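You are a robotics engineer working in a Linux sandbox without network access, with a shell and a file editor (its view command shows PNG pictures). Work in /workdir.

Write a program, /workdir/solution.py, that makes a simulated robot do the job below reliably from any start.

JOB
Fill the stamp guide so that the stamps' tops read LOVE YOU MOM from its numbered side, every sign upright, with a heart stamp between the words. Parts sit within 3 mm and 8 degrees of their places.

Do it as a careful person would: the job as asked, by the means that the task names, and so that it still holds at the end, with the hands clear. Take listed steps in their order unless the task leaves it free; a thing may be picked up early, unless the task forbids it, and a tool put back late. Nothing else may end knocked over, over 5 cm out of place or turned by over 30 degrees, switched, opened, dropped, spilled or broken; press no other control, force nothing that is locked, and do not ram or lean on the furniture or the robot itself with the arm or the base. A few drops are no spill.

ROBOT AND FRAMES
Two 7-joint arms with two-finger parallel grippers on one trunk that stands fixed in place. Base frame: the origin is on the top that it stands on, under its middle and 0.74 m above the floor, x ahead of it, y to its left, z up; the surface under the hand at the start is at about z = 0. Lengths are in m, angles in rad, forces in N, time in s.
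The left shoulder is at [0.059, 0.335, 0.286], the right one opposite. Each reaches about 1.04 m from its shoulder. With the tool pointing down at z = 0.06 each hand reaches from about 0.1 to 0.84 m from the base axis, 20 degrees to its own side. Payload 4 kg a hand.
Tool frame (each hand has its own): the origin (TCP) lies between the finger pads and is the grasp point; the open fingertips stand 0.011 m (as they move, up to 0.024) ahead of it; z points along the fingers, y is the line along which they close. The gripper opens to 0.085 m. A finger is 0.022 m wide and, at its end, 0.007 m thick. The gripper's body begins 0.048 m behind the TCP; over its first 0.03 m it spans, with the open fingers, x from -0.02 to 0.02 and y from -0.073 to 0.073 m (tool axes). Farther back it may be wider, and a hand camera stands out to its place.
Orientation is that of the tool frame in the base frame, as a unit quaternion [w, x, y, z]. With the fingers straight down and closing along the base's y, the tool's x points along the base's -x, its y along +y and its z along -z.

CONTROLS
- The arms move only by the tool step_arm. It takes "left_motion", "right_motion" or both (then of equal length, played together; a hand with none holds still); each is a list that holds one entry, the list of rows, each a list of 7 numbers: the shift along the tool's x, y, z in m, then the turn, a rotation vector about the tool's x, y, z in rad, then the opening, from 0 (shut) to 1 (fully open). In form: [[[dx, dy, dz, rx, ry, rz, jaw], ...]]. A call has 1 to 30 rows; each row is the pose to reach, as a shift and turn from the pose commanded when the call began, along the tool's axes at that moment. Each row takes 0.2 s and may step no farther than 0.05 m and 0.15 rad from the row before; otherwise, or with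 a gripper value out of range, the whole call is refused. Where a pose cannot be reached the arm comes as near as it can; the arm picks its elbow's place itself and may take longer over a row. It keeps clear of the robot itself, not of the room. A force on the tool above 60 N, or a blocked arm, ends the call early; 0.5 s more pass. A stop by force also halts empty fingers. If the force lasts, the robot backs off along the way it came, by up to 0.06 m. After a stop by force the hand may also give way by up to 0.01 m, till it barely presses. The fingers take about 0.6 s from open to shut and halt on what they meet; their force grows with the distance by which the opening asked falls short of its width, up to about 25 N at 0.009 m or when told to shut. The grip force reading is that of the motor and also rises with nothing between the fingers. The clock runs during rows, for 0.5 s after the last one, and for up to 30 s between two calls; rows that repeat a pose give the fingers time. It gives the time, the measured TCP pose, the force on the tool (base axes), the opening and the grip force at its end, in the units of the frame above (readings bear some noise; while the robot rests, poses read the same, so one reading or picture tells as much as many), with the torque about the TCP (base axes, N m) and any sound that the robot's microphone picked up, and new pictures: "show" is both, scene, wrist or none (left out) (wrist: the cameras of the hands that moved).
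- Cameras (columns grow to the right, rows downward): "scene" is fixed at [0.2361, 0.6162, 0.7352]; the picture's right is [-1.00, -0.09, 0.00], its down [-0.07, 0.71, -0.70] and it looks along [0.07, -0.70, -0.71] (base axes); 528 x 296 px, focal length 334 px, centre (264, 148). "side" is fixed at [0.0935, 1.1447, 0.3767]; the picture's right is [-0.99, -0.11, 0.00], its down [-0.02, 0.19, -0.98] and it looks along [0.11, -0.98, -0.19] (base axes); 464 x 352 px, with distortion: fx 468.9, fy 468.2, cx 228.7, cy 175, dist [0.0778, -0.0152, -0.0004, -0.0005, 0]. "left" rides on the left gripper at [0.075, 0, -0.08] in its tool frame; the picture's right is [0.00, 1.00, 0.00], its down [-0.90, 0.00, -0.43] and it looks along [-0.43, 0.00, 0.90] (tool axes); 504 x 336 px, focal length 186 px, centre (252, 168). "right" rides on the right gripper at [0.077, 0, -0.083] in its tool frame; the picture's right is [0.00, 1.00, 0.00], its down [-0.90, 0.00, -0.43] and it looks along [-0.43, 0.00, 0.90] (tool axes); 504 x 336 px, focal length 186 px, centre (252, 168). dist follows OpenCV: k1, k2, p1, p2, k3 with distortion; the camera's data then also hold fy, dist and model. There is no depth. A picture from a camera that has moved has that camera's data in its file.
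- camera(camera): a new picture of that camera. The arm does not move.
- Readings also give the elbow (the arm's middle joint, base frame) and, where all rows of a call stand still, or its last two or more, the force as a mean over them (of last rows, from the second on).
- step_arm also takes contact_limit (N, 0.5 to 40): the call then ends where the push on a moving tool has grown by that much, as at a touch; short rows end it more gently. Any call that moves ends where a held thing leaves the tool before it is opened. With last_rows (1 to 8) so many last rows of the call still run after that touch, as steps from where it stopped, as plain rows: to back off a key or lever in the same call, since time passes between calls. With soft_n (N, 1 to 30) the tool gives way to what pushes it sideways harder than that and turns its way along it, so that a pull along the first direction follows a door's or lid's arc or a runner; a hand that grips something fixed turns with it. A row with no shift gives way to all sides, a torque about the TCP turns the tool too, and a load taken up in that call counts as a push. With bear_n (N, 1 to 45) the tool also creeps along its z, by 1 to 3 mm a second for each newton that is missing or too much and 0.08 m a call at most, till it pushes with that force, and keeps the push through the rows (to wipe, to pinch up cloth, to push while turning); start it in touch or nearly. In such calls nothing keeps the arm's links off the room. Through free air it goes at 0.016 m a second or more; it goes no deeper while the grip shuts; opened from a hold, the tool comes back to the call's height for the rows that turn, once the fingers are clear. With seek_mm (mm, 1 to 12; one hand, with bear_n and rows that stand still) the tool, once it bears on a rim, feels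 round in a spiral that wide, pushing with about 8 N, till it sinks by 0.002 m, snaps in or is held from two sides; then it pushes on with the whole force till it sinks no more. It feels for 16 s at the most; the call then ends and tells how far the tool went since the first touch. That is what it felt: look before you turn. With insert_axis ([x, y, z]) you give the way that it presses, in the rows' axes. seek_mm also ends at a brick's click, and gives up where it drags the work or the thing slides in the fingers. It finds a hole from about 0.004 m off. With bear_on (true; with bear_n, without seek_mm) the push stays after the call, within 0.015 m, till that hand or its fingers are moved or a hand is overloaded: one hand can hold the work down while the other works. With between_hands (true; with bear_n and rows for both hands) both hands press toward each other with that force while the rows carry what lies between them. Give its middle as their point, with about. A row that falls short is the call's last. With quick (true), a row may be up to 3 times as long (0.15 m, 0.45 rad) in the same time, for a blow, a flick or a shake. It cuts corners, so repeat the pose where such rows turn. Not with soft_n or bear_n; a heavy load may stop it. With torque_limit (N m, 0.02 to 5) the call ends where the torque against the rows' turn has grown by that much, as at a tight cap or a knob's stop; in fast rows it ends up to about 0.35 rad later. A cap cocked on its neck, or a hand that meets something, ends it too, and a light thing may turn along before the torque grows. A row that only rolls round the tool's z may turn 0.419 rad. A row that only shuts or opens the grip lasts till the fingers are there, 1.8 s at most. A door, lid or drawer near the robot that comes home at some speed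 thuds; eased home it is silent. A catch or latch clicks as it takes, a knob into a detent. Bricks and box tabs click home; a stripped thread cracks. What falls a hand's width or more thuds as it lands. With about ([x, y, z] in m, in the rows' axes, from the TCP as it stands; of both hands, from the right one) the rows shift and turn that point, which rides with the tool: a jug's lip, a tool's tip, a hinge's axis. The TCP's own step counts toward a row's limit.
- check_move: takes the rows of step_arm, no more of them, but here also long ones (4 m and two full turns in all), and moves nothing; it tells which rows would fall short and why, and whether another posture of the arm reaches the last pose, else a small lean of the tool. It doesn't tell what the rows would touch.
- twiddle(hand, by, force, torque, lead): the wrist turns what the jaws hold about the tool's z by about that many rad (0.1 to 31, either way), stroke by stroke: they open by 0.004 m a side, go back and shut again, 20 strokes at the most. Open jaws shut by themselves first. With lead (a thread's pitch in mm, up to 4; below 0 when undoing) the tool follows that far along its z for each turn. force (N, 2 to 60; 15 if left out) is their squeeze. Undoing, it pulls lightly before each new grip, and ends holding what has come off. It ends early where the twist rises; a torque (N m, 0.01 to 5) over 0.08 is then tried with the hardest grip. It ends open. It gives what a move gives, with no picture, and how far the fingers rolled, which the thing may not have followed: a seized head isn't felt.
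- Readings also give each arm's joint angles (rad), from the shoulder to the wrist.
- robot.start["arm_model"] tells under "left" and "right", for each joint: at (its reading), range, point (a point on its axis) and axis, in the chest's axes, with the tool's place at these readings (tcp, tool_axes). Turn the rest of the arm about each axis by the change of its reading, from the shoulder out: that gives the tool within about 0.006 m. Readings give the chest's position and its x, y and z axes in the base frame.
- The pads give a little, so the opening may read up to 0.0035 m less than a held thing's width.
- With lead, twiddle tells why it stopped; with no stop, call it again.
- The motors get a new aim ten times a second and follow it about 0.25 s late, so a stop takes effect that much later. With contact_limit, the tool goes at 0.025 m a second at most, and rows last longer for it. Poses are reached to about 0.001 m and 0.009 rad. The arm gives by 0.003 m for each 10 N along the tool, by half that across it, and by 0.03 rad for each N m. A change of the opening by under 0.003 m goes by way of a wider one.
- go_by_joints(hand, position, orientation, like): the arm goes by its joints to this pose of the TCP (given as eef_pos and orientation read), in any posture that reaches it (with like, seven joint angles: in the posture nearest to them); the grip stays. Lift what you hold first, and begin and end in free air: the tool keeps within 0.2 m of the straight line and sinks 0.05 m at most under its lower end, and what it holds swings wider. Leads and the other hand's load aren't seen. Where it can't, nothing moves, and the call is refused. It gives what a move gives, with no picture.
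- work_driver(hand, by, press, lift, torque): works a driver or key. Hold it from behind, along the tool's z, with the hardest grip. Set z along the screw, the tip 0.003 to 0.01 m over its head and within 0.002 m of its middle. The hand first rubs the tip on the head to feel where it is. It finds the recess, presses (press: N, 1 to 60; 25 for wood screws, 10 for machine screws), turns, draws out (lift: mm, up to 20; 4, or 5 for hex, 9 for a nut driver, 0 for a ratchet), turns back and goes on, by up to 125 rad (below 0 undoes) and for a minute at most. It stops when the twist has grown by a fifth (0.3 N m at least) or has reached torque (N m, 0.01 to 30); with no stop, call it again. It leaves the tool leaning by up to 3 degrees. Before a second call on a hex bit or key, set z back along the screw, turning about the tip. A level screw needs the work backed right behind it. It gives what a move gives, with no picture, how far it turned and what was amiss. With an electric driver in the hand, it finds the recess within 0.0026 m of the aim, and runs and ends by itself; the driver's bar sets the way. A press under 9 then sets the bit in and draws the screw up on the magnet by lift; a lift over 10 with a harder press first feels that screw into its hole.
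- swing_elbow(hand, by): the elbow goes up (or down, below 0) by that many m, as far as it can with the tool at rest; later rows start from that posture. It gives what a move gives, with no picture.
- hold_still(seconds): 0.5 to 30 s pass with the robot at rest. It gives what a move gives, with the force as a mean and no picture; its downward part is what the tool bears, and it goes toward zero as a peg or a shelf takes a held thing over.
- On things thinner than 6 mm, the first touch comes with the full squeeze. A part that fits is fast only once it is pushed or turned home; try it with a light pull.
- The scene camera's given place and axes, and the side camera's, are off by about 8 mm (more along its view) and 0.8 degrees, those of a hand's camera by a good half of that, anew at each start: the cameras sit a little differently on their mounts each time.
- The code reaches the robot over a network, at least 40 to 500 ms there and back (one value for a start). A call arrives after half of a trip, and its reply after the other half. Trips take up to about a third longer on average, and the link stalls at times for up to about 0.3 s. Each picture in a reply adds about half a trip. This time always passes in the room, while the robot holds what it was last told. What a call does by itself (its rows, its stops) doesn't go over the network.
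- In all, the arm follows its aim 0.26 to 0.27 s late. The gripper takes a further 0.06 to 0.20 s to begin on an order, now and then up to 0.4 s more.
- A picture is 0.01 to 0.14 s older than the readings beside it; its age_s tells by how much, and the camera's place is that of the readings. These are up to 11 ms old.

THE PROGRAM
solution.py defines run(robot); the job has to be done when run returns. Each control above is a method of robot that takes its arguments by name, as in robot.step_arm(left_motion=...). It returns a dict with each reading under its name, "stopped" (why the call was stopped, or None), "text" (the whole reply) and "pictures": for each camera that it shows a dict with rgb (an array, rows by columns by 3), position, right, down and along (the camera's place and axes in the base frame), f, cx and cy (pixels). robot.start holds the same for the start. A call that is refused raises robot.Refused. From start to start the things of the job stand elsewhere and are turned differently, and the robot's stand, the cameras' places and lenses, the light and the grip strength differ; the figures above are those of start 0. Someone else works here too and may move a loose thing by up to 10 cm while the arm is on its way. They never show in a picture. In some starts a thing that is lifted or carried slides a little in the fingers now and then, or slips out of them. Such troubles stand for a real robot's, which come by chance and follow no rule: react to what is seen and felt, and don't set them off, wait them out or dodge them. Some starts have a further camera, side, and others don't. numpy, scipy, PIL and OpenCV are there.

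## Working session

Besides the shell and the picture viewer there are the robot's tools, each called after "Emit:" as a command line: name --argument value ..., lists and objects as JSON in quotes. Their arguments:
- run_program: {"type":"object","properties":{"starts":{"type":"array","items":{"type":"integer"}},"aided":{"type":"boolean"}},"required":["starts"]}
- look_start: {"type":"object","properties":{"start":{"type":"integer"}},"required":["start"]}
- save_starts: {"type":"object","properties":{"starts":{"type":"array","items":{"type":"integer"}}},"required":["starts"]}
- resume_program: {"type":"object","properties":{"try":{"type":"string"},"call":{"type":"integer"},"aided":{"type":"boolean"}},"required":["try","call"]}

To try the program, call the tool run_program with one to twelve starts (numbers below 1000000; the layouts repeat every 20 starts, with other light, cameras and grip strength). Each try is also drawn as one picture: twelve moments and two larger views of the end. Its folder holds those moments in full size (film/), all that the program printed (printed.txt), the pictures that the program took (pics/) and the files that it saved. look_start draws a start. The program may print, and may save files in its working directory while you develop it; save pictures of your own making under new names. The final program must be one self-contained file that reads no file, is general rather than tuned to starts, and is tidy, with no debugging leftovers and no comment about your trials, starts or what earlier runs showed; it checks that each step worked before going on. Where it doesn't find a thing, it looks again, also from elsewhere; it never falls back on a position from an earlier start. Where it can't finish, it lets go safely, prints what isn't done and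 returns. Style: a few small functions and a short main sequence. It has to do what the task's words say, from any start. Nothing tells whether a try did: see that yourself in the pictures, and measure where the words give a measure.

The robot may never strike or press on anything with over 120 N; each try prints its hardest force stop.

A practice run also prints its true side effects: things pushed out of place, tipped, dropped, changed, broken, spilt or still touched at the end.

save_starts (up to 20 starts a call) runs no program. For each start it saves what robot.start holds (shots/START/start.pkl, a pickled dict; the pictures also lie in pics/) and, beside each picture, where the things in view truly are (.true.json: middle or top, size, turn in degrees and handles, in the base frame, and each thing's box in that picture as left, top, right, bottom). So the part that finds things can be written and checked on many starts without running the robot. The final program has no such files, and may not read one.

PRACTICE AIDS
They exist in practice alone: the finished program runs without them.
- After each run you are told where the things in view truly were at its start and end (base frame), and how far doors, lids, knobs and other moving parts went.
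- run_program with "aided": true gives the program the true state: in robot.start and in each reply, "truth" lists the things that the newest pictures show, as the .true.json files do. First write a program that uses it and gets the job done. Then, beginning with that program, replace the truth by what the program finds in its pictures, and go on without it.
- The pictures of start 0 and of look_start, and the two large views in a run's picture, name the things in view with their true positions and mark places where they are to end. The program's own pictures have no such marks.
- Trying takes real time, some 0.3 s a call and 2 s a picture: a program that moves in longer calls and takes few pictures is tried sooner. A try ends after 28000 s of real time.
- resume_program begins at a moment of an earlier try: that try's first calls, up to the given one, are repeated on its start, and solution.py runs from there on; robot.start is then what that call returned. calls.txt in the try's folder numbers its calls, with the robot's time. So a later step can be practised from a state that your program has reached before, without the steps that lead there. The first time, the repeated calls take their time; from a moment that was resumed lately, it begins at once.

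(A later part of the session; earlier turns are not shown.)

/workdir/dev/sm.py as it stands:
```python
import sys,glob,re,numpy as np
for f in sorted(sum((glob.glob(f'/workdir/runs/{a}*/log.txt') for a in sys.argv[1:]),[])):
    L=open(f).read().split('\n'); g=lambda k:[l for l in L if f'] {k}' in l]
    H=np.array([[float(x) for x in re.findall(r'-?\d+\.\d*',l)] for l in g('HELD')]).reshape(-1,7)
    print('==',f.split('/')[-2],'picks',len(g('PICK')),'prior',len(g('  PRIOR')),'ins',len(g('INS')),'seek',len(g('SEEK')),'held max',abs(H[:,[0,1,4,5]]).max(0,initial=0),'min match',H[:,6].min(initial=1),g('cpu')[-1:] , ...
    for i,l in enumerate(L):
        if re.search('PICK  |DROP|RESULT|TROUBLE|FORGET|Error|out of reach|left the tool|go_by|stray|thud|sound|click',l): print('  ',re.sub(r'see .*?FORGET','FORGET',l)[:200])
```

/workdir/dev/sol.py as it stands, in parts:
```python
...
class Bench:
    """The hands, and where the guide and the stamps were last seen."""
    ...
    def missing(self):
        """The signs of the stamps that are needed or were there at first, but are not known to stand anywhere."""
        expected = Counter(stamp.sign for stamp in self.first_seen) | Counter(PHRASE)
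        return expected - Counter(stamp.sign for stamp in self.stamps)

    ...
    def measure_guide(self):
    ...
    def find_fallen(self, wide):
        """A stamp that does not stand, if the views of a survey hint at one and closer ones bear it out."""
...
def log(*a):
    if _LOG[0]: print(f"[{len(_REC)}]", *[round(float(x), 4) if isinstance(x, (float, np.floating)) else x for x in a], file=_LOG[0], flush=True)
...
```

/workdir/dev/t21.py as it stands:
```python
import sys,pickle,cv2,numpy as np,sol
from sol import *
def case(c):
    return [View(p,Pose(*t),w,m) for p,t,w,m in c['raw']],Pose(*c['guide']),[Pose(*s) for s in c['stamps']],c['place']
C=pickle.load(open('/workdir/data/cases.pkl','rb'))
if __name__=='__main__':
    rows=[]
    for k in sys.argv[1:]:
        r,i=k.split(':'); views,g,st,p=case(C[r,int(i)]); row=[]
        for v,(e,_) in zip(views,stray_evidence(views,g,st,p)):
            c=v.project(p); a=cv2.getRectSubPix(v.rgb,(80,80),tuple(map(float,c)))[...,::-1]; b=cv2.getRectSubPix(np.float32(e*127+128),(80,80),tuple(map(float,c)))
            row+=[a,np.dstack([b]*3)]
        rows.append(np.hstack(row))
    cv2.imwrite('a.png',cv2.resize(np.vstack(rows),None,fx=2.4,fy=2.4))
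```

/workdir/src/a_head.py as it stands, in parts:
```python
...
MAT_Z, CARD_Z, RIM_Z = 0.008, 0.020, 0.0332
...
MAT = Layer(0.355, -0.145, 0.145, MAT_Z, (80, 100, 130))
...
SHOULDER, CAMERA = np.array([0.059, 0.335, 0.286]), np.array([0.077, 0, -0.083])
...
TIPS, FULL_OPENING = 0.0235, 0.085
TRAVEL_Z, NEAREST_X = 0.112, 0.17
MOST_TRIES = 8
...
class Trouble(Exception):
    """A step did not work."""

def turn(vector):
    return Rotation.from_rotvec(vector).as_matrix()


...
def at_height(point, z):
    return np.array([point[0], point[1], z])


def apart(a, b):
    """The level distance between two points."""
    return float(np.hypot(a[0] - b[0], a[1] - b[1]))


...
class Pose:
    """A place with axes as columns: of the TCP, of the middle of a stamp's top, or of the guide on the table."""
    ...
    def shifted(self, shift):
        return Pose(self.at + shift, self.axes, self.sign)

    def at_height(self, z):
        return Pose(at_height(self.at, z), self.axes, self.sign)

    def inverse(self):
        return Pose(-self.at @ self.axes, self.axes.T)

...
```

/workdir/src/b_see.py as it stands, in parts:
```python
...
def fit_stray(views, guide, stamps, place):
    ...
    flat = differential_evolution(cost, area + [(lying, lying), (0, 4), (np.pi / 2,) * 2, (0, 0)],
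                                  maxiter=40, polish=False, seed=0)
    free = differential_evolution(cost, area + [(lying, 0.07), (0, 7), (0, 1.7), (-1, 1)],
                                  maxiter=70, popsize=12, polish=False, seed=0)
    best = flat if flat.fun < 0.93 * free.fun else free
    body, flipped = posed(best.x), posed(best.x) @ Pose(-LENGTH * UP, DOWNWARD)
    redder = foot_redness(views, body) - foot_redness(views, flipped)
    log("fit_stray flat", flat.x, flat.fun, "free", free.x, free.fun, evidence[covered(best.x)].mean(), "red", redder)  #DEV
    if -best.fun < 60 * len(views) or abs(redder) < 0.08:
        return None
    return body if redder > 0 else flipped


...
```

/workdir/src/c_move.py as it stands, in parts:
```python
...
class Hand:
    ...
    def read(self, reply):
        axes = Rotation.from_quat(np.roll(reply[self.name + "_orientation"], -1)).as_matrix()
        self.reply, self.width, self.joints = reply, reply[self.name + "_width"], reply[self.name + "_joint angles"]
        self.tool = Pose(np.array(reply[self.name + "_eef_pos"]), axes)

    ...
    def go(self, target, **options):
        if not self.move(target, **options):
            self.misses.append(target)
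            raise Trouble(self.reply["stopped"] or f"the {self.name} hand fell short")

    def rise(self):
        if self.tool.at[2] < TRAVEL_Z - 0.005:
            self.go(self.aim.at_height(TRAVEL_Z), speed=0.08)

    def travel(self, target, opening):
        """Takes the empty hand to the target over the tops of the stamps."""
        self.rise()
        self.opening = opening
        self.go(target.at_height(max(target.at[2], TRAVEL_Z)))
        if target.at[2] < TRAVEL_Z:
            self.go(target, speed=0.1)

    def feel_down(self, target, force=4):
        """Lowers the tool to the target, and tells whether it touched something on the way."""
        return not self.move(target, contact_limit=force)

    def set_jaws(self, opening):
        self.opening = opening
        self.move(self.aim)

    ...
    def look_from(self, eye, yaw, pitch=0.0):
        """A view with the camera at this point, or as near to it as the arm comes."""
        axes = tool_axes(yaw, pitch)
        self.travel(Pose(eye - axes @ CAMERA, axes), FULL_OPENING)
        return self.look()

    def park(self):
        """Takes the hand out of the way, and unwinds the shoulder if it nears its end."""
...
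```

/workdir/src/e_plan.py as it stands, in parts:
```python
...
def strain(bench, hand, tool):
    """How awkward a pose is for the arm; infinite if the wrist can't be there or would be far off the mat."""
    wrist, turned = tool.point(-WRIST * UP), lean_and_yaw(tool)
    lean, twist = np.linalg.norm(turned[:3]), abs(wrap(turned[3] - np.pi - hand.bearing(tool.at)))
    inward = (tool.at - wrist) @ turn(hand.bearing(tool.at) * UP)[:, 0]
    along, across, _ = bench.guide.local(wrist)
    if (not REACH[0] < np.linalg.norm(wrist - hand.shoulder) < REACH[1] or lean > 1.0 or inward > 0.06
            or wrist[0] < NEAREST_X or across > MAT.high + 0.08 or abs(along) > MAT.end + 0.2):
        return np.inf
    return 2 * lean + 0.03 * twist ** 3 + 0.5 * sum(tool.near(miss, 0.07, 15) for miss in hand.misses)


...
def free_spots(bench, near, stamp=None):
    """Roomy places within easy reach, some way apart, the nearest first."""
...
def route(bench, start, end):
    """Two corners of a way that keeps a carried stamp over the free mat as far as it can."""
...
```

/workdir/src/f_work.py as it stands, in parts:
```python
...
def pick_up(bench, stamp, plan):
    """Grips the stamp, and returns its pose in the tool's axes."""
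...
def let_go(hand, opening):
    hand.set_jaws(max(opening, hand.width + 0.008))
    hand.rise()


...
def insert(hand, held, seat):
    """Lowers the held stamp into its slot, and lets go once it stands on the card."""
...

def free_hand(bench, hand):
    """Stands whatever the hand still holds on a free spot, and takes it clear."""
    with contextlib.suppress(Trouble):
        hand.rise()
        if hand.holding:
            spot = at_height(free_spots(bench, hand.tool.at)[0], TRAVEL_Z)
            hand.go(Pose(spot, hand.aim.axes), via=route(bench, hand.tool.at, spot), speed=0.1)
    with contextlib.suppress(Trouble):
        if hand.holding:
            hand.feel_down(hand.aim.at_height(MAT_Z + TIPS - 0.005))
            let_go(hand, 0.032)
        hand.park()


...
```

Emit:
run_program --starts '[20,21,27,28]' --aided true

```text
start 20: the program ran to its end; ended at 2623 s after 737 calls; force stops 0; side effects: none; picture: runs/013_start20/film.png
truly, at the start (base frame, m): letter stamp middle [0.38, 0.177, 0.027], turned 90.0 degrees; letter stamp middle [0.26, -0.203, 0.027], turned -87.0 degrees; letter stamp middle [0.38, 0.287, 0.027], turned 83.0 degrees; letter stamp middle [0.38, -0.203, 0.027], turned -84.0 degrees; heart stamp middle [0.32, 0.177, 0.027], turned -90.0 degrees; letter stamp middle [0.38, -0.313, 0.027], turned -174.0 degrees; letter stamp middle [0.246, 0.29, 0.027], turned 100.0 degrees; letter stamp middle [0.26, -0.313, 0.027], turned -6.0 degrees; heart stamp middle [0.38, 0.232, 0.027], turned -90.0 degrees; letter stamp middle [0.32, -0.258, 0.027], turned -3.0 degrees; letter stamp middle [0.32, 0.232, 0.027], turned 85.0 degrees; letter stamp middle [0.26, 0.177, 0.027], turned 6.0 degrees; letter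 t stamp middle [0.38, -0.258, 0.027], turned 3.0 degrees; letter r stamp middle [0.32, -0.203, 0.027], turned 172.0 degrees; letter s stamp middle [0.32, -0.313, 0.027], turned -97.0 degrees; letter d stamp middle [0.26, -0.258, 0.027], turned 89.0 degrees
truly, at the end (base frame, m): letter stamp middle [0.38, 0.177, 0.027], turned 90.0 degrees; letter stamp middle [0.26, -0.203, 0.027], turned -87.0 degrees; letter stamp middle [0.38, 0.287, 0.027], turned 83.0 degrees; letter stamp middle [0.38, -0.203, 0.027], turned -84.0 degrees; heart stamp middle [0.401, -0.073, 0.027], turned -120.0 degrees; letter stamp middle [0.4, 0.037, 0.027], turned -120.0 degrees; letter stamp middle [0.246, 0.29, 0.027], turned 100.0 degrees; letter stamp middle [0.26, -0.313, 0.027], turned -6.0 degrees; heart stamp middle [0.38, 0.232, 0.027], turned -90.0 degrees; letter stamp middle [0.32, -0.258, 0.027], turned -3.0 degrees; letter stamp middle [0.39, 0.107, 0.027], turned -151.0 degrees; letter stamp middle [0.26, 0.177, 0.027], turned 6.0 degrees; letter s stamp middle [0.32, -0.313, 0.027], turned -97.0 degrees; letter d stamp middle [0.26, -0.258, 0.027], turned 89.0 degrees; letter t stamp middle [0.38, -0.258, 0.027], turned 3.0 degrees; letter r stamp middle [0.32, -0.203, 0.027], turned 172.0 degrees

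start 21: the program ran to its end; ended at 1599 s after 471 calls; force stops 0; side effects: none; picture: runs/013_start21/film.png
truly, at the start (base frame, m): letter stamp middle [0.38, 0.277, 0.027], turned 90.0 degrees; letter stamp middle [0.26, -0.103, 0.027], turned -87.0 degrees; letter stamp middle [0.38, 0.387, 0.027], turned 83.0 degrees; letter stamp middle [0.38, -0.103, 0.027], turned -84.0 degrees; heart stamp middle [0.32, 0.277, 0.027], turned -90.0 degrees; letter stamp middle [0.38, -0.213, 0.027], turned -174.0 degrees; letter stamp middle [0.267, 0.379, 0.027], turned -93.0 degrees; letter stamp middle [0.273, -0.231, 0.027], turned -98.0 degrees; heart stamp middle [0.391, 0.322, 0.027], turned 64.0 degrees; letter stamp middle [0.32, -0.158, 0.027], turned -3.0 degrees; letter stamp middle [0.302, 0.324, 0.027], turned 128.0 degrees; letter stamp middle [0.26, 0.277, 0.027], turned 6.0 degrees; letter r stamp middle [0.32, -0.103, 0.027], turned 172.0 degrees; letter t stamp middle [0.38, -0.158, 0.027], turned 3.0 degrees; letter n stamp middle [0.32, 0.387, 0.027], turned -82.0 degrees; stamp guide middle [0.3, 0.087, 0.021], turned -90.0 degrees
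truly, at the end (base frame, m): letter stamp middle [0.38, 0.277, 0.027], turned 90.0 degrees; letter stamp middle [0.26, -0.103, 0.027], turned -87.0 degrees; letter stamp middle [0.38, 0.387, 0.027], turned 83.0 degrees; letter stamp middle [0.39, 0.096, 0.027], turned 128.0 degrees; heart stamp middle [0.32, 0.277, 0.027], turned -90.0 degrees; letter stamp middle [0.402, -0.033, 0.027], turned -60.0 degrees; letter stamp middle [0.267, 0.379, 0.027], turned -93.0 degrees; letter stamp middle [0.273, -0.231, 0.027], turned -98.0 degrees; heart stamp middle [0.391, 0.322, 0.027], turned 64.0 degrees; letter stamp middle [0.382, -0.222, 0.027], turned -90.0 degrees; letter stamp middle [0.302, 0.324, 0.027], turned 128.0 degrees; letter stamp middle [0.26, 0.277, 0.027], turned 6.0 degrees; letter s stamp middle [0.32, -0.213, 0.027], turned -97.0 degrees; letter d stamp middle [0.26, -0.158, 0.027], turned 89.0 degrees; letter t stamp middle [0.38, -0.158, 0.027], turned 2.0 degrees; letter r stamp middle [0.32, -0.103, 0.027], turned 172.0 degrees

start 27: the program ran to its end; ended at 928 s after 269 calls; force stops 0; side effects: none; picture: runs/013_start27/film.png
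truly, at the start (base frame, m): letter stamp middle [0.38, 0.277, 0.027], turned 90.0 degrees; letter stamp middle [0.26, -0.103, 0.027], turned -87.0 degrees; letter stamp middle [0.38, 0.387, 0.027], turned 83.0 degrees; letter stamp middle [0.386, -0.084, 0.027], turned 18.0 degrees; heart stamp middle [0.32, 0.277, 0.027], turned -90.0 degrees; letter stamp middle [0.387, -0.198, 0.027], turned -37.0 degrees; letter stamp middle [0.26, 0.387, 0.027], turned 100.0 degrees; letter stamp middle [0.273, -0.199, 0.027], turned 139.0 degrees; heart stamp middle [0.368, 0.33, 0.027], turned 172.0 degrees; letter stamp middle [0.32, -0.158, 0.027], turned -3.0 degrees; letter stamp middle [0.32, 0.332, 0.027], turned 85.0 degrees; letter stamp middle [0.26, 0.277, 0.027], turned 6.0 degrees; letter r stamp middle [0.32, -0.103, 0.027], turned 172.0 degrees; letter t stamp middle [0.38, -0.158, 0.027], turned 3.0 degrees; stamp guide middle [0.3, 0.087, 0.021], turned -90.0 degrees; letter stamp project board middle [0.3, 0.087, 0.004], turned -90.0 degrees
truly, at the end (base frame, m): letter stamp middle [0.38, 0.277, 0.027], turned 90.0 degrees; letter stamp middle [0.26, -0.103, 0.027], turned -87.0 degrees; letter stamp middle [0.38, 0.387, 0.027], turned 83.0 degrees; letter stamp middle [0.462, -0.043, 0.013], turned -59.0 degrees; heart stamp middle [0.32, 0.277, 0.027], turned -90.0 degrees; letter stamp middle [0.4, 0.087, 0.027], turned -122.0 degrees; letter stamp middle [0.26, 0.387, 0.027], turned 100.0 degrees; letter stamp middle [0.273, -0.199, 0.027], turned 139.0 degrees; heart stamp middle [0.368, 0.33, 0.027], turned 172.0 degrees; letter stamp middle [0.32, -0.158, 0.027], turned -3.0 degrees; letter stamp middle [0.32, 0.332, 0.027], turned 85.0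 degrees; letter stamp middle [0.26, 0.277, 0.027], turned 6.0 degrees; letter r stamp middle [0.32, -0.103, 0.027], turned 172.0 degrees; letter t stamp middle [0.38, -0.158, 0.027], turned 3.0 degrees; letter d stamp middle [0.26, -0.158, 0.027], turned 89.0 degrees; letter s stamp middle [0.32, -0.213, 0.027], turned -97.0 degrees

start 28: the program ran to its end; ended at 1721 s after 513 calls; force stops 0; side effects: none; picture: runs/013_start28/film.png
truly, at the start (base frame, m): letter stamp middle [0.38, 0.227, 0.027], turned 90.0 degrees; letter stamp middle [0.26, -0.153, 0.027], turned -87.0 degrees; letter stamp middle [0.38, 0.337, 0.027], turned 83.0 degrees; letter stamp middle [0.398, -0.158, 0.027], turned 92.0 degrees; heart stamp middle [0.32, 0.227, 0.027], turned -90.0 degrees; letter stamp middle [0.396, -0.264, 0.027], turned 83.0 degrees; letter stamp middle [0.26, 0.337, 0.027], turned 100.0 degrees; letter stamp middle [0.275, -0.28, 0.027], turned 154.0 degrees; heart stamp middle [0.38, 0.282, 0.027], turned -90.0 degrees; letter stamp middle [0.32, -0.208, 0.027], turned -3.0 degrees; letter stamp middle [0.32, 0.282, 0.027], turned 85.0 degrees; letter stamp middle [0.26, 0.227, 0.027], turned 6.0 degrees; letter n stamp middle [0.32, 0.337, 0.027], turned -82.0 degrees; letter a stamp middle [0.26, 0.282, 0.027], turned 83.0 degrees; letter t stamp middle [0.38, -0.208, 0.027], turned 3.0 degrees; letter r stamp middle [0.32, -0.153, 0.027], turned 172.0 degrees
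truly, at the end (base frame, m): letter stamp middle [0.38, 0.227, 0.027], turned 90.0 degrees; letter stamp middle [0.26, -0.153, 0.027], turned -87.0 degrees; letter stamp middle [0.39, 0.157, 0.027], turned 151.0 degrees; letter stamp middle [0.401, -0.082, 0.027], turned -56.0 degrees; heart stamp middle [0.4, 0.087, 0.027], turned 60.0 degrees; letter stamp middle [0.396, -0.264, 0.027], turned 83.0 degrees; letter stamp middle [0.26, 0.337, 0.027], turned 100.0 degrees; letter stamp middle [0.275, -0.28, 0.027], turned 154.0 degrees; heart stamp middle [0.402, 0.179, 0.028], turned -87.0 degrees; letter stamp middle [0.32, -0.208, 0.027], turned -3.0 degrees; letter stamp middle [0.32, 0.282, 0.027], turned 85.0 degrees; letter stamp middle [0.26, 0.227, 0.027], turned 6.0 degrees; letter s stamp middle [0.32, -0.263, 0.027], turned -97.0 degrees; letter t stamp middle [0.38, -0.208, 0.027], turned 3.0 degrees; letter d stamp middle [0.26, -0.208, 0.027], turned 89.0 degrees; letter r stamp middle [0.32, -0.153, 0.027], turned 172.0 degrees
```

```bash
cd /workdir; python3 dev/sm.py 013 | sed -E 's/flat \[[^]]*\]//' | grep -v '\] stray' | cut -c1-170
```

```text
== 013_start20 picks 18 prior 10 ins 0 seek 0 held max [0. 0. 0. 0.] min match 1.0 ['[737] cpu 1260.0017'] [737] survey 18 TERSUMDO*YALNOOM*V
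   [46] DROP Y [0.3631 0.0479 0.0571]
   [78] fit_stray  -1614.1868 free [0.3991 0.0535 0.0177 6.3612 1.5769 0.191 ] -1676.7904 0.9412 red 0.2112
   [78] PICK  [0.4177 0.0558 0.016 ] 8.2167 left open 0.03 lean [-0.  0.  0. -3.] goal [0.4    0.0382 0.016 ]
   [121] fit_stray  -1645.8362 free [ 0.4006  0.0574  0.0175  1.6048  1.5648 -0.1684] -1666.1059 0.9541 red -0.2156
   [121] PICK  [0.4002 0.0379 0.016 ] 89.7392 left open 0.03 lean [ 0.7  -0.    0.    1.57] goal [0.4001 0.0374 0.046 ]
   [152] RESULT 18 {} [] []
   [161] DROP O [0.2917 0.1444 0.0514]
   [194] fit_stray  -1615.781 free [0.3242 0.147  0.0193 2.5287 1.5699 0.7568] -1677.7755 0.9572 red -0.1832
   [238] fit_stray  -1650.4991 free [0.3245 0.1466 0.0178 2.5527 1.5399 0.0156] -1679.6678 0.9524 red -0.215
   [238] PICK  [0.34   0.1359 0.016 ] 146.2437 left open 0.02 lean [ 0.    0.   -0.    2.55] goal [0.3902 0.1083 0.016 ]
   [281] fit_stray  -1640.8428 free [ 0.3905  0.1283  0.0177  1.6092  1.5724 -0.2377] -1660.6457 0.9507 red -0.2187
   [281] PICK  [0.3895 0.1088 0.016 ] 90.4371 left open 0.03 lean [ 0.87  0.01 -0.   -1.56] goal [0.3898 0.1074 0.046 ]
   [314] RESULT 18 {} [] []
   [322] DROP * [0.2847 0.0825 0.0575]
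   [355] fit_stray  -1364.6047 free [0.3533 0.0945 0.0242 3.1065 1.1592 0.1893] -1606.033 0.8681 red -0.277
   [400] fit_stray  -1302.089 free [ 0.3535  0.0949  0.0252  3.1753  1.1766 -0.2286] -1577.9622 0.8402 red -0.2933
   [400] PICK  [0.371  0.0954 0.0179] 176.8279 left open 0.026 lean [ 0.22  0.39 -0.    3.13] goal [ 0.3996 -0.0289  0.016 ]
   [403] TROUBLE stopped in row 3 (left hand): the force on the tool changed by as much as was asked; the commanded pose now lies on the row's line, as far along as the t
   [436] fit_stray  -1338.5747 free [ 0.3536  0.0947  0.0243  3.1864  1.1638 -0.2156] -1604.7593 0.8451 red -0.3024
   [436] PICK  [0.371  0.0955 0.0168] 177.6109 left open 0.048 lean [ 0.2   0.41 -0.    1.57] goal [ 0.3996 -0.029   0.016 ]
   [478] fit_stray  -1595.718 free [ 0.3912 -0.0128  0.0171  2.0757  1.5432  0.0482] -1624.7858 0.8945 red -0.2143
   [478] PICK  [ 0.4006 -0.03    0.016 ] 118.6298 right open 0.03 lean [ 0.77  0.42 -0.   -1.07] goal [ 0.4    -0.0326  0.046 ]
   [508] RESULT 18 {} [] []
   [516] DROP O [0.3548 0.1108 0.054 ]
   [548] fit_stray  -1638.8652 free [0.3633 0.138  0.017  2.5031 1.5323 0.0073] -1666.791 0.9202 red 0.2151
   [548] PICK  [0.3479 0.1495 0.016 ] 143.5832 left open 0.02 lean [ 0.1   0.14 -0.    2.51] goal [0.3899 0.1084 0.016 ]
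   [592] fit_stray  -1631.6761 free [0.3893 0.1289 0.0175 1.5946 1.5654 0.1763] -1679.4028 0.9432 red -0.2192
   [592] PICK  [0.3898 0.1093 0.016 ] 89.4897 left open 0.03 lean [ 0.87 -0.01  0.   -1.58] goal [0.3897 0.1073 0.046 ]
   [625] RESULT 18 {} [] []
   [632] DROP * [0.3172 0.0023 0.0543]
   [663] fit_stray  -1555.3118 free [ 0.3657 -0.0613  0.0177  4.6028  1.5685  0.18  ] -1610.4798 0.923 red 0.2243
   [663] PICK  [ 0.3676 -0.0422  0.016 ] 83.8959 right open 0.052 lean [-0.   -0.    0.    3.04] goal [ 0.4004 -0.0736  0.016 ]
   [705] fit_stray  -1533.1232 free [ 0.3979 -0.0918  0.0173  4.7227  1.532  -0.0693] -1558.0173 0.9066 red 0.1744
   [705] PICK  [ 0.3979 -0.0736  0.016 ] 89.8225 right open 0.03 lean [-0.87  0.    0.    1.57] goal [ 0.4003 -0.0727  0.046 ]
   [737] RESULT 18 {} [] []
== 013_start21 picks 12 prior 10 ins 0 seek 0 held max [0. 0. 0. 0.] min match 1.0 ['[471] cpu 700.1148'] [471] survey 18 TURMOSDYE*MOL*VANO
   [48] DROP Y [ 0.3752 -0.1235  0.0493]
   [78] fit_stray  -1346.6162 free [ 0.3677 -0.1254  0.0196  3.3625  1.5796  0.8384] -1366.8784 0.9236 red 0.1583
   [78] PICK  [ 0.349  -0.1288  0.016 ] -169.7232 right open 0.048 lean [ 0.   -0.    0.   -1.39] goal [ 0.4004 -0.0363  0.016 ]
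   [120] fit_stray  -1546.4736 free [ 0.3917 -0.0531  0.0169  4.1815  1.573  -0.0457] -1550.8949 0.9054 red 0.2276
   [120] PICK  [ 0.401  -0.0361  0.016 ] 60.182 right open 0.03 lean [-0.61  0.35  0.   -2.09] goal [ 0.4008 -0.0328  0.046 ]
   [149] RESULT 18 {} [] []
   [156] DROP E [ 0.3489 -0.0061  0.0499]
   [186] fit_stray  -1466.4876 free [ 0.3902 -0.0039  0.0174  6.3774  1.5669 -0.1096] -1476.2949 0.9229 red -0.2179
   [186] PICK  [ 0.4087 -0.0012  0.016 ] -173.071 right open 0.048 lean [-0.   -0.    0.   -1.45] goal [0.3999 0.0509 0.016 ]
   [228] fit_stray  -1542.1671 free [0.3913 0.0663 0.0178 2.1175 1.6329 0.0179] -1576.9904 0.9045 red -0.215
   [228] PICK  [0.401 0.05  0.016] 121.6225 left open 0.03 lean [ 0.59  0.37 -0.    2.12] goal [0.4004 0.0474 0.046 ]
   [232] TROUBLE the fingers shut on nothing
   [263] fit_stray  -1620.944 free [0.3986 0.159  0.0181 2.1233 1.5989 0.0195] -1651.0432 0.9278 red -0.2157
   [263] PICK  [0.4083 0.1423 0.016 ] 121.3247 left open 0.03 lean [ 0.6   0.36 -0.    2.12] goal [0.4005 0.1471 0.046 ]
   [293] RESULT 18 {} [] []
   [301] DROP M [ 0.3435 -0.1175  0.0483]
   [332] fit_stray  -1503.0073 free [ 0.3661 -0.1379  0.0168  4.0448  1.5784 -0.0191] -1507.7627 0.8952 red -0.2304
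   [332] PICK  [ 0.354  -0.1529  0.016 ] 51.7055 right open 0.052 lean [ 0.    0.   -0.    2.47] goal [ 0.3809 -0.2292  0.016 ]
   [373] fit_stray  -1511.6616 free [ 0.3718 -0.2138  0.017   2.1111  1.5592 -0.0063] -1519.3899 0.8945 red -0.2454
   [373] PICK  [ 0.3811 -0.2298  0.016 ] 120.5584 right open 0.03 lean [ 0.75  0.44 -0.   -1.04] goal [ 0.3812 -0.2226  0.046 ]
   [402] RESULT 18 {} [] []
   [410] DROP E [0.4127 0.1442 0.0493]
   [441] fit_stray  -1591.777 free [ 0.3997  0.1134  0.0176  4.3277  1.5538 -0.0549] -1618.5269 0.919 red -0.2109
   [441] PICK  [0.3923 0.0956 0.016 ] 68.0446 left open 0.03 lean [ 0.81 -0.33  0.   -1.95] goal [0.3906 0.0972 0.046 ]
   [471] RESULT 18 {} [] []
== 013_start27 picks 4 prior 1 ins 0 seek 0 held max [0. 0. 0. 0.] min match 1.0 ['[269] cpu 457.7722'] [233] survey 17 UDTMSORYL*MAV*OON
   [51] DROP Y [0.3607 0.0621 0.0574]
   [82] fit_stray  -1690.5807 free [ 0.381   0.1001  0.0176  3.6117  1.5861 -0.0271] -1709.056 0.9351 red 0.2249
   [82] PICK  [0.3977 0.1087 0.016 ] 26.3231 left open 0.03 lean [-0.    0.    0.   -2.68] goal [0.4004 0.088  0.016 ]
   [124] fit_stray  -1621.0358 free [0.4005 0.1059 0.017  1.5719 1.5678 0.0871] -1644.7812 0.919 red -0.2269
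   [124] PICK  [0.4    0.0866 0.016 ] 89.0207 left open 0.03 lean [ 0.7  -0.01  0.    1.55] goal [0.4002 0.0869 0.046 ]
   [154] RESULT 18 {} [] []
   [161] DROP E [ 0.4233 -0.0631  0.0485]
   [191] fit_stray  -183.7565 free [ 0.4556 -0.0504  0.0161  1.8061  1.1666 -0.1935] -210.2833 0.146 red 0.0317
   [203] fit_stray  -274.9886 free [ 0.463  -0.0568  0.0161  3.7314  1.2513  0.4253] -350.3274 0.2234 red 0.0344
   [241]   FORGET A [ 0.338  -0.0231  0.058 ] None
   [245] fit_stray  -119.4279 free [ 0.4541 -0.0492  0.016   4.9677  1.6869  0.0086] -121.0196 0.0836 red 0.0448
   [257] fit_stray  826.6926 free [ 0.1369 -0.1736  0.0698  0.086   0.7709 -0.9871] 123.9222 -0.5737 red -0.0001
   [269] fit_stray  -298.8839 free [ 0.4631 -0.057   0.0162  3.7     1.2422  0.4321] -386.2401 0.2477 red 0.0312
   [269] RESULT 17 {'E': 1} [] []
== 013_start28 picks 9 prior 1 ins 0 seek 0 held max [0. 0. 0. 0.] min match 1.0 ['[513] cpu 769.5057'] [513] survey 18 TUMYSDROE*V*LMAOON
   [49] DROP V [0.3667 0.2578 0.0498]
   [81] fit_stray  -1758.3633 free [ 0.366   0.1853  0.0165  2.0959  1.551  -0.0178] -1766.4808 0.9423 red 0.2142
   [81] PICK  [0.3563 0.2018 0.016 ] 120.4505 left open 0.02 lean [ 0.3   0.18 -0.    2.1 ] goal [0.3901 0.1582 0.016 ]
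   [125] fit_stray  -1727.2197 free [0.3897 0.1777 0.0168 1.5464 1.5653 0.1086] -1749.5249 0.9444 red -0.2414
   [125] PICK  [0.3898 0.1586 0.016 ] 90.702 left open 0.03 lean [ 0.7   0.01 -0.    1.58] goal [0.3902 0.1572 0.046 ]
   [155] RESULT 18 {} [] []
   [163] DROP * [0.4002 0.1998 0.0496]
   [187]   FORGET * [0.4021 0.1714 0.046 ] None
   [194] fit_stray  -928.019 free [0.4016 0.1782 0.0289 4.7539 0.4001 0.0846] -1495.7825 0.9619 red 0.0668
   [223] RESULT 18 {} [] []
   [231] DROP E [ 0.4053 -0.1145  0.0481]
   [241]   FORGET * [0.4021 0.1714 0.046 ] None
   [256]   FORGET * [0.402  0.1712 0.046 ] None
   [263] fit_stray  -954.24 free [0.4014 0.1782 0.0287 4.8016 0.3971 0.0294] -1492.1455 0.9539 red 0.0684
   [276] fit_stray  -1387.5505 free [ 0.4044 -0.103   0.0178  1.5997  1.5626  0.1498] -1446.0245 0.9201 red 0.2057
   [276] PICK  [ 0.4031 -0.0842  0.016 ] 93.2182 right open 0.03 lean [-0.7  -0.04  0.   -1.51] goal [ 0.4005 -0.0827  0.046 ]
   [312]   FORGET * [0.402  0.1712 0.046 ] None
   [319] fit_stray  -916.7698 free [0.4014 0.1784 0.0289 4.7268 0.3745 0.0996] -1490.7932 0.968 red 0.0579
   [348] RESULT 18 {} [] []
   [352]   FORGET * [0.4021 0.1714 0.046 ] None
   [356] DROP * [0.3436 0.1154 0.0571]
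   [387] fit_stray  -1686.5296 free [0.3842 0.1008 0.0171 6.9188 1.5412 0.016 ] -1715.697 0.8707 red -0.2264
   [387] PICK  [0.3993 0.1123 0.016 ] -142.7585 left open 0.03 lean [-0.    0.    0.   -2.49] goal [0.4002 0.0882 0.016 ]
   [407]   FORGET * [0.402  0.1714 0.046 ] None
   [422]   FORGET * [0.4021 0.1712 0.046 ] None
   [429] fit_stray  -864.6713 free [ 0.4021  0.1783  0.0287  4.7602  0.382  -0.0111] -1376.1625 0.8749 red 0.0611
   [441] fit_stray  -1646.7709 free [ 0.4005  0.1068  0.0171  4.7132  1.5678 -0.123 ] -1650.3573 0.9088 red -0.2233
   [441] PICK  [0.4007 0.0876 0.016 ] 90.3666 left open 0.03 lean [ 0.7   0.   -0.    1.58] goal [0.4001 0.0872 0.046 ]
   [477]   FORGET * [0.402  0.1713 0.046 ] None
   [484] fit_stray  -978.3261 free [ 0.4015  0.1787  0.0288  4.8142  0.4066 -0.0674] -1487.899 0.9513 red 0.057
   [486]   FORGET L [0.2746 0.3115 0.046 ] None
   [513] RESULT 18 {} [] []
```

```bash
cd /workdir/dev; export OMP_NUM_THREADS=1 OPENBLAS_NUM_THREADS=1; python3 cases.py 013_start27; python3 t21.py 013_start27:191 013_start27:203  013_start27:257
```

```text
013_start27 82 [0.3804 0.101  0.022 ] 17
013_start27 124 [0.3982 0.1069 0.022 ] 17
013_start27 191 [ 0.4447 -0.0353  0.022 ] 17
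013_start27 203 [ 0.4448 -0.0673  0.022 ] 17
013_start27 245 [ 0.4407 -0.0293  0.022 ] 17
013_start27 257 [ 0.1569 -0.1538  0.022 ] 17[ WARN:0@8.316] global loadsave.cpp:1063 imwrite_ Unsupported depth image for selected encoder is fallbacked to CV_8U.
```

View /workdir/dev/a.png

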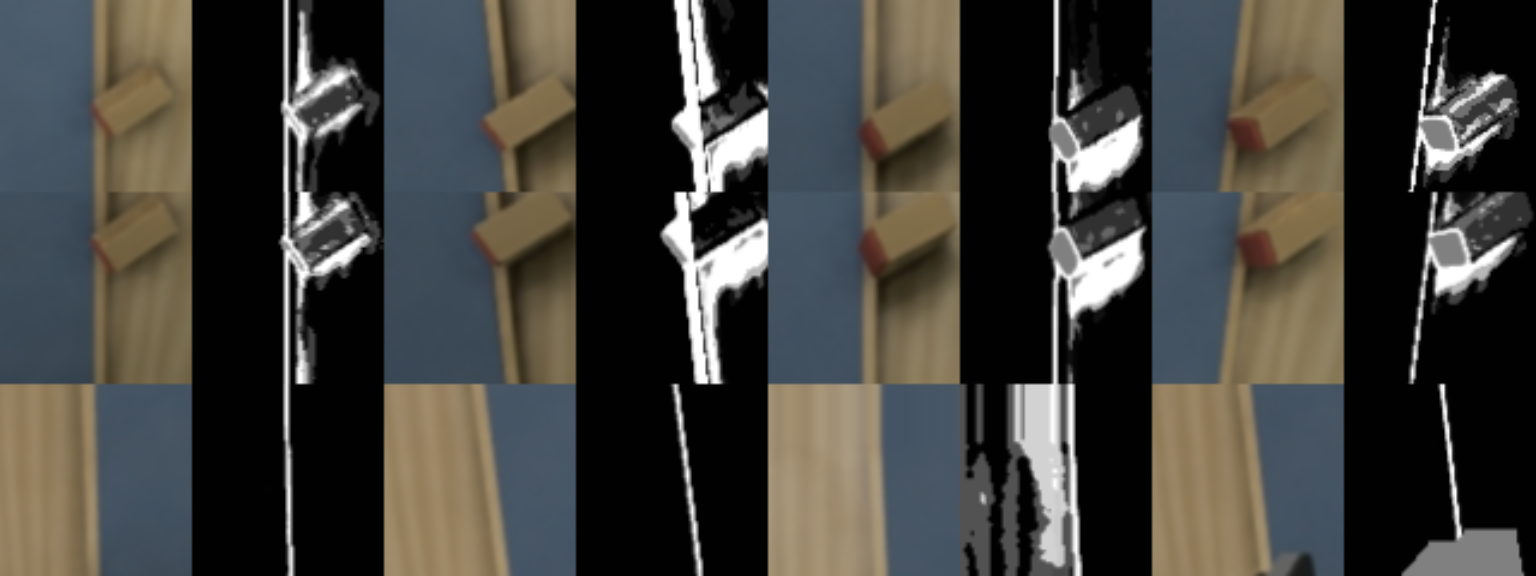

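```bash
cd /workdir; export OMP_NUM_THREADS=1 OPENBLAS_NUM_THREADS=1; python3 - <<'E'
import sys; sys.path.insert(0,'dev'); from ed import sub
sub('b_see.py','abs(redder) < 0.08','abs(redder) < 0.03')
sub('e_plan.py','or across > MAT.high','or abs(across) > MAT.high')
sub('c_move.py','''        self.travel(Pose(eye - axes @ CAMERA, axes), FULL_OPENING)
''','''        attempt(self.travel, Pose(eye - axes @ CAMERA, axes), FULL_OPENING)
''')
sub('a_head.py','''def turn(vector):''','''def attempt(step, *arguments):
    """Runs a step, and tells whether it worked."""
    try:
        step(*arguments)
    except Trouble as trouble:
        log("TROUBLE", trouble)  #DEV
        print("A step did not work:", trouble)
        return False
    return True


def turn(vector):''')
s=open('src/f_work.py').read()
a=s.index('def free_hand')
s=s[:a]+'''def go_aside(bench, hand):
    spot = at_height(free_spots(bench, hand.tool.at)[0], TRAVEL_Z)
    hand.rise()
    hand.go(Pose(spot, hand.aim.axes), via=route(bench, hand.tool.at, spot), speed=0.1)


def clear_hands(bench):
    """Sets whatever a hand still holds down on a free spot, and takes both hands clear."""
    for hand in bench.hands:
        if hand.holding:
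            attempt(go_aside, bench, hand)
        if hand.holding:
            hand.feel_down(hand.aim.at_height(MAT_Z + TIPS - 0.005))
            let_go(hand, 0.032)
        hand.park()


def take_stock(bench):
    """Looks afresh at the guide and the stamps, and stands up those that have fallen."""
    for _ in range(MOST_TRIES):
        attempt(clear_hands, bench)
        bench.measure_guide()
        fallen = bench.find_fallen(wide=False) or bench.missing() and bench.find_fallen(wide=True)
        if not fallen:
            return
        attempt(stop_over, bench, fallen)


def fill_guide(bench):
    """Fills the slots in their order, leaving a stubborn one for later, till a last look finds nothing amiss."""
    tries = Counter()
    while undone := bench.undone():
        job = min(undone, key=lambda name: 2 * tries[name] // MOST_TRIES)
        if tries[job] == MOST_TRIES:
            return
        tries[job] += 1
        went_well = attempt(bring, bench, undone[job]) and bench.undone().keys() <= undone.keys()
        if not went_well or not bench.undone():
            attempt(take_stock, bench)


def run(robot):
    bench = Bench(robot)
    if any(attempt(bench.get_bearings) for _ in range(3)):
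        fill_guide(bench)
    attempt(clear_hands, bench)
    undone = bench.undone() if bench.guide else ["all slots"]
    if undone:
        print("Not done:", ", ".join(undone))
'''
open('src/f_work.py','w').write(s)
E
cat > dev/x_guide.py <<'E'

CALL_CAP = 1300
_carry, _S = carry, {"n": 0}
def carry(bench, stamp, plan):
    if "rng" not in _S: _S["rng"] = np.random.default_rng(int(bench.hands[0].robot.start["left_eef_pos"][0] * 1e4) + 1)
    rng = _S["rng"]
    if abs(plan.goal.at[2] - 0.058) > 0.001 or _S["n"] >= 6 or rng.random() > 0.4:
        return _carry(bench, stamp, plan)
    _S["n"] += 1
    held = pick_up(bench, stamp, plan); hand = plan.hand
    target = (plan.goal @ held.inverse()).at_height(TRAVEL_Z)
    via = route(bench, hand.tool.at, target.at)
    hand.rise()
    last = [v for v in [hand.tool.at, *via] if apart(v, target.at) > 0.01][-1]
    d = (last - target.at) * [1, 1, 0]; d /= np.linalg.norm(d)
    off = rng.uniform(0, 0.055)
    hand.go(target.shifted(d * off), via=[v for v in via if apart(v, target.at) > 0.01], speed=0.1)
    hand.go(Pose(hand.aim.at, hand.aim.axes @ turn([0, rng.normal(0, 0.04), rng.normal(0, 4 * off)])))
    log("DROP", stamp.sign, d * off)
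    hand.set_jaws(0.04)
    raise Trouble("dropped")
E
python3 dev/build.py dev dev/x_guide.py; python3 dev/lint.py
```

```text
unused {'CALL_CAP'}
no attr stamp dbg 319
no attr stamp full 358
unread attrs {'f', 'pose_at'}
long [744, 891, 929, 1137, 1144] lines 1154
```

Emit:
run_program --starts '[22,24,25]' --aided true

```text
start 22: the program ran to its end; ended at 2987 s after 944 calls; force stops 0; side effects: none; picture: runs/014_start22/film.png
truly, at the start (base frame, m): letter stamp middle [0.43, 0.227, 0.027], turned 90.0 degrees; letter stamp middle [0.31, -0.153, 0.027], turned -87.0 degrees; letter stamp middle [0.43, 0.337, 0.027], turned 83.0 degrees; letter stamp middle [0.43, -0.153, 0.027], turned -84.0 degrees; heart stamp middle [0.378, 0.241, 0.027], turned -50.0 degrees; letter stamp middle [0.43, -0.263, 0.027], turned -174.0 degrees; letter stamp middle [0.31, 0.337, 0.027], turned 100.0 degrees; letter stamp middle [0.31, -0.263, 0.027], turned -6.0 degrees; heart stamp middle [0.43, 0.282, 0.027], turned -90.0 degrees; letter stamp middle [0.37, -0.208, 0.027], turned -3.0 degrees; letter stamp middle [0.37, 0.282, 0.027], turned 85.0 degrees; letter stamp middle [0.298, 0.238, 0.027], turned -177.0 degrees; letter t stamp middle [0.43, -0.208, 0.027], turned 3.0 degrees; letter r stamp middle [0.37, -0.153, 0.027], turned 172.0 degrees; letter s stamp middle [0.37, -0.263, 0.027], turned -97.0 degrees; letter d stamp middle [0.31, -0.208, 0.027], turned 89.0 degrees
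truly, at the end (base frame, m): letter stamp middle [0.35, 0.147, 0.039], turned -90.0 degrees; letter stamp middle [0.35, 0.027, 0.039], turned -90.0 degrees; letter stamp middle [0.35, 0.107, 0.039], turned -89.0 degrees; letter stamp middle [0.35, 0.087, 0.039], turned -90.0 degrees; heart stamp middle [0.35, 0.067, 0.039], turned -90.0 degrees; letter stamp middle [0.35, 0.047, 0.039], turned -90.0 degrees; letter stamp middle [0.35, -0.053, 0.039], turned -90.0 degrees; letter stamp middle [0.35, 0.007, 0.039], turned -90.0 degrees; heart stamp middle [0.35, -0.013, 0.039], turned -90.0 degrees; letter stamp middle [0.35, -0.033, 0.039], turned -90.0 degrees; letter stamp middle [0.35, 0.127, 0.039], turned -90.0 degrees; letter stamp middle [0.35, -0.073, 0.039], turned -90.0 degrees; letter n stamp middle [0.37, 0.337, 0.027], turned -82.0 degrees; letter s stamp middle [0.37, -0.263, 0.027], turned -97.0 degrees; letter a stamp middle [0.31, 0.282, 0.027], turned 83.0 degrees; letter t stamp middle [0.43, -0.208, 0.027], turned 3.0 degrees
A step did not work: dropped
A step did not work: the fingers shut on nothing
A step did not work: dropped
A step did not work: dropped
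A step did not work: dropped
A step did not work: dropped
A step did not work: dropped

start 24: the program ran to its end; ended at 1997 s after 697 calls; force stops 0; side effects: none; picture: runs/014_start24/film.png
truly, at the start (base frame, m): letter stamp middle [0.43, 0.177, 0.027], turned 90.0 degrees; letter stamp middle [0.311, -0.185, 0.027], turned -90.0 degrees; letter stamp middle [0.43, 0.287, 0.027], turned 83.0 degrees; letter stamp middle [0.43, -0.203, 0.027], turned -84.0 degrees; heart stamp middle [0.37, 0.177, 0.027], turned -90.0 degrees; letter stamp middle [0.43, -0.313, 0.027], turned -174.0 degrees; letter stamp middle [0.31, 0.287, 0.027], turned 100.0 degrees; letter stamp middle [0.31, -0.313, 0.027], turned -6.0 degrees; heart stamp middle [0.412, 0.251, 0.027], turned -100.0 degrees; letter stamp middle [0.37, -0.258, 0.027], turned -3.0 degrees; letter stamp middle [0.372, 0.244, 0.027], turned -47.0 degrees; letter stamp middle [0.31, 0.177, 0.027], turned 6.0 degrees; letter r stamp middle [0.37, -0.203, 0.027], turned 172.0 degrees; letter t stamp middle [0.43, -0.258, 0.027], turned 3.0 degrees; letter a stamp middle [0.31, 0.232, 0.027], turned 83.0 degrees; letter n stamp middle [0.37, 0.287, 0.027], turned -82.0 degrees
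truly, at the end (base frame, m): letter stamp middle [0.35, 0.097, 0.039], turned -90.0 degrees; letter stamp middle [0.35, -0.023, 0.039], turned -90.0 degrees; letter stamp middle [0.35, 0.057, 0.039], turned -90.0 degrees; letter stamp middle [0.35, 0.037, 0.039], turned -90.0 degrees; heart stamp middle [0.35, 0.017, 0.039], turned -90.0 degrees; letter stamp middle [0.35, -0.003, 0.039], turned -90.0 degrees; letter stamp middle [0.35, 0.077, 0.039], turned -89.0 degrees; letter stamp middle [0.35, -0.043, 0.039], turned -90.0 degrees; heart stamp middle [0.35, -0.063, 0.039], turned -90.0 degrees; letter stamp middle [0.35, -0.083, 0.039], turned -90.0 degrees; letter stamp middle [0.35, -0.103, 0.039], turned -90.0 degrees; letter stamp middle [0.35, -0.122, 0.039], turned -90.0 degrees; letter s stamp middle [0.37, -0.313, 0.027], turned -97.0 degrees; letter n stamp middle [0.37, 0.287, 0.027], turned -82.0 degrees; letter t stamp middle [0.43, -0.258, 0.027], turned 3.0 degrees; pink t-shirt middle [0.326, 0.527, 0.032], its own corners (two of the hem, then the upper outer ends) [[0.24, 0.512, 0.002], [0.318, 0.531, 0.001], [0.374, 0.428, 0.001], [0.269, 0.6, 0.001]], the middle of its top edge [0.415, 0.499, 0.002], 20% lying open
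A step did not work: dropped
A step did not work: dropped
A step did not work: dropped
A step did not work: dropped
A step did not work: dropped
A step did not work: dropped

start 25: the program ran to its end; ended at 3077 s after 956 calls; force stops 0; side effects: none; picture: runs/014_start25/film.png
truly, at the start (base frame, m): letter stamp middle [0.43, 0.227, 0.027], turned 90.0 degrees; letter stamp middle [0.307, -0.166, 0.027], turned 131.0 degrees; letter stamp middle [0.43, 0.337, 0.027], turned 83.0 degrees; letter stamp middle [0.43, -0.153, 0.027], turned -84.0 degrees; heart stamp middle [0.37, 0.227, 0.027], turned -90.0 degrees; letter stamp middle [0.43, -0.263, 0.027], turned -174.0 degrees; letter stamp middle [0.31, 0.337, 0.027], turned 100.0 degrees; letter stamp middle [0.321, -0.248, 0.027], turned -113.0 degrees; heart stamp middle [0.43, 0.282, 0.027], turned -90.0 degrees; letter stamp middle [0.386, -0.212, 0.027], turned 137.0 degrees; letter stamp middle [0.37, 0.282, 0.027], turned 85.0 degrees; letter stamp middle [0.31, 0.227, 0.027], turned 6.0 degrees; letter r stamp middle [0.37, -0.153, 0.027], turned 172.0 degrees; letter t stamp middle [0.43, -0.208, 0.027], turned 3.0 degrees; letter s stamp middle [0.37, -0.263, 0.027], turned -97.0 degrees; letter d stamp middle [0.31, -0.208, 0.027], turned 89.0 degrees
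truly, at the end (base frame, m): letter stamp middle [0.35, 0.147, 0.039], turned -90.0 degrees; letter stamp middle [0.35, 0.027, 0.039], turned -90.0 degrees; letter stamp middle [0.35, 0.107, 0.039], turned -90.0 degrees; letter stamp middle [0.35, 0.087, 0.039], turned -90.0 degrees; heart stamp middle [0.35, 0.067, 0.039], turned -90.0 degrees; letter stamp middle [0.35, 0.047, 0.039], turned -90.0 degrees; letter stamp middle [0.35, -0.053, 0.039], turned -90.0 degrees; letter stamp middle [0.35, 0.007, 0.039], turned -90.0 degrees; heart stamp middle [0.35, -0.013, 0.039], turned -90.0 degrees; letter stamp middle [0.35, -0.033, 0.039], turned -90.0 degrees; letter stamp middle [0.35, 0.127, 0.039], turned -90.0 degrees; letter stamp middle [0.35, -0.073, 0.039], turned -90.0 degrees; letter n stamp middle [0.37, 0.337, 0.027], turned -82.0 degrees; letter s stamp middle [0.37, -0.263, 0.027], turned -97.0 degrees; letter a stamp middle [0.31, 0.282, 0.027], turned 83.0 degrees; letter t stamp middle [0.43, -0.208, 0.027], turned 3.0 degrees
A step did not work: dropped
A step did not work: dropped
A step did not work: the guide's number strip is not to be seen
A step did not work: no loose stamp shows L
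A step did not work: dropped
A step did not work: a stamp is no longer where it was
A step did not work: dropped
A step did not work: dropped
A step did not work: the stamp has slid in the fingers
```

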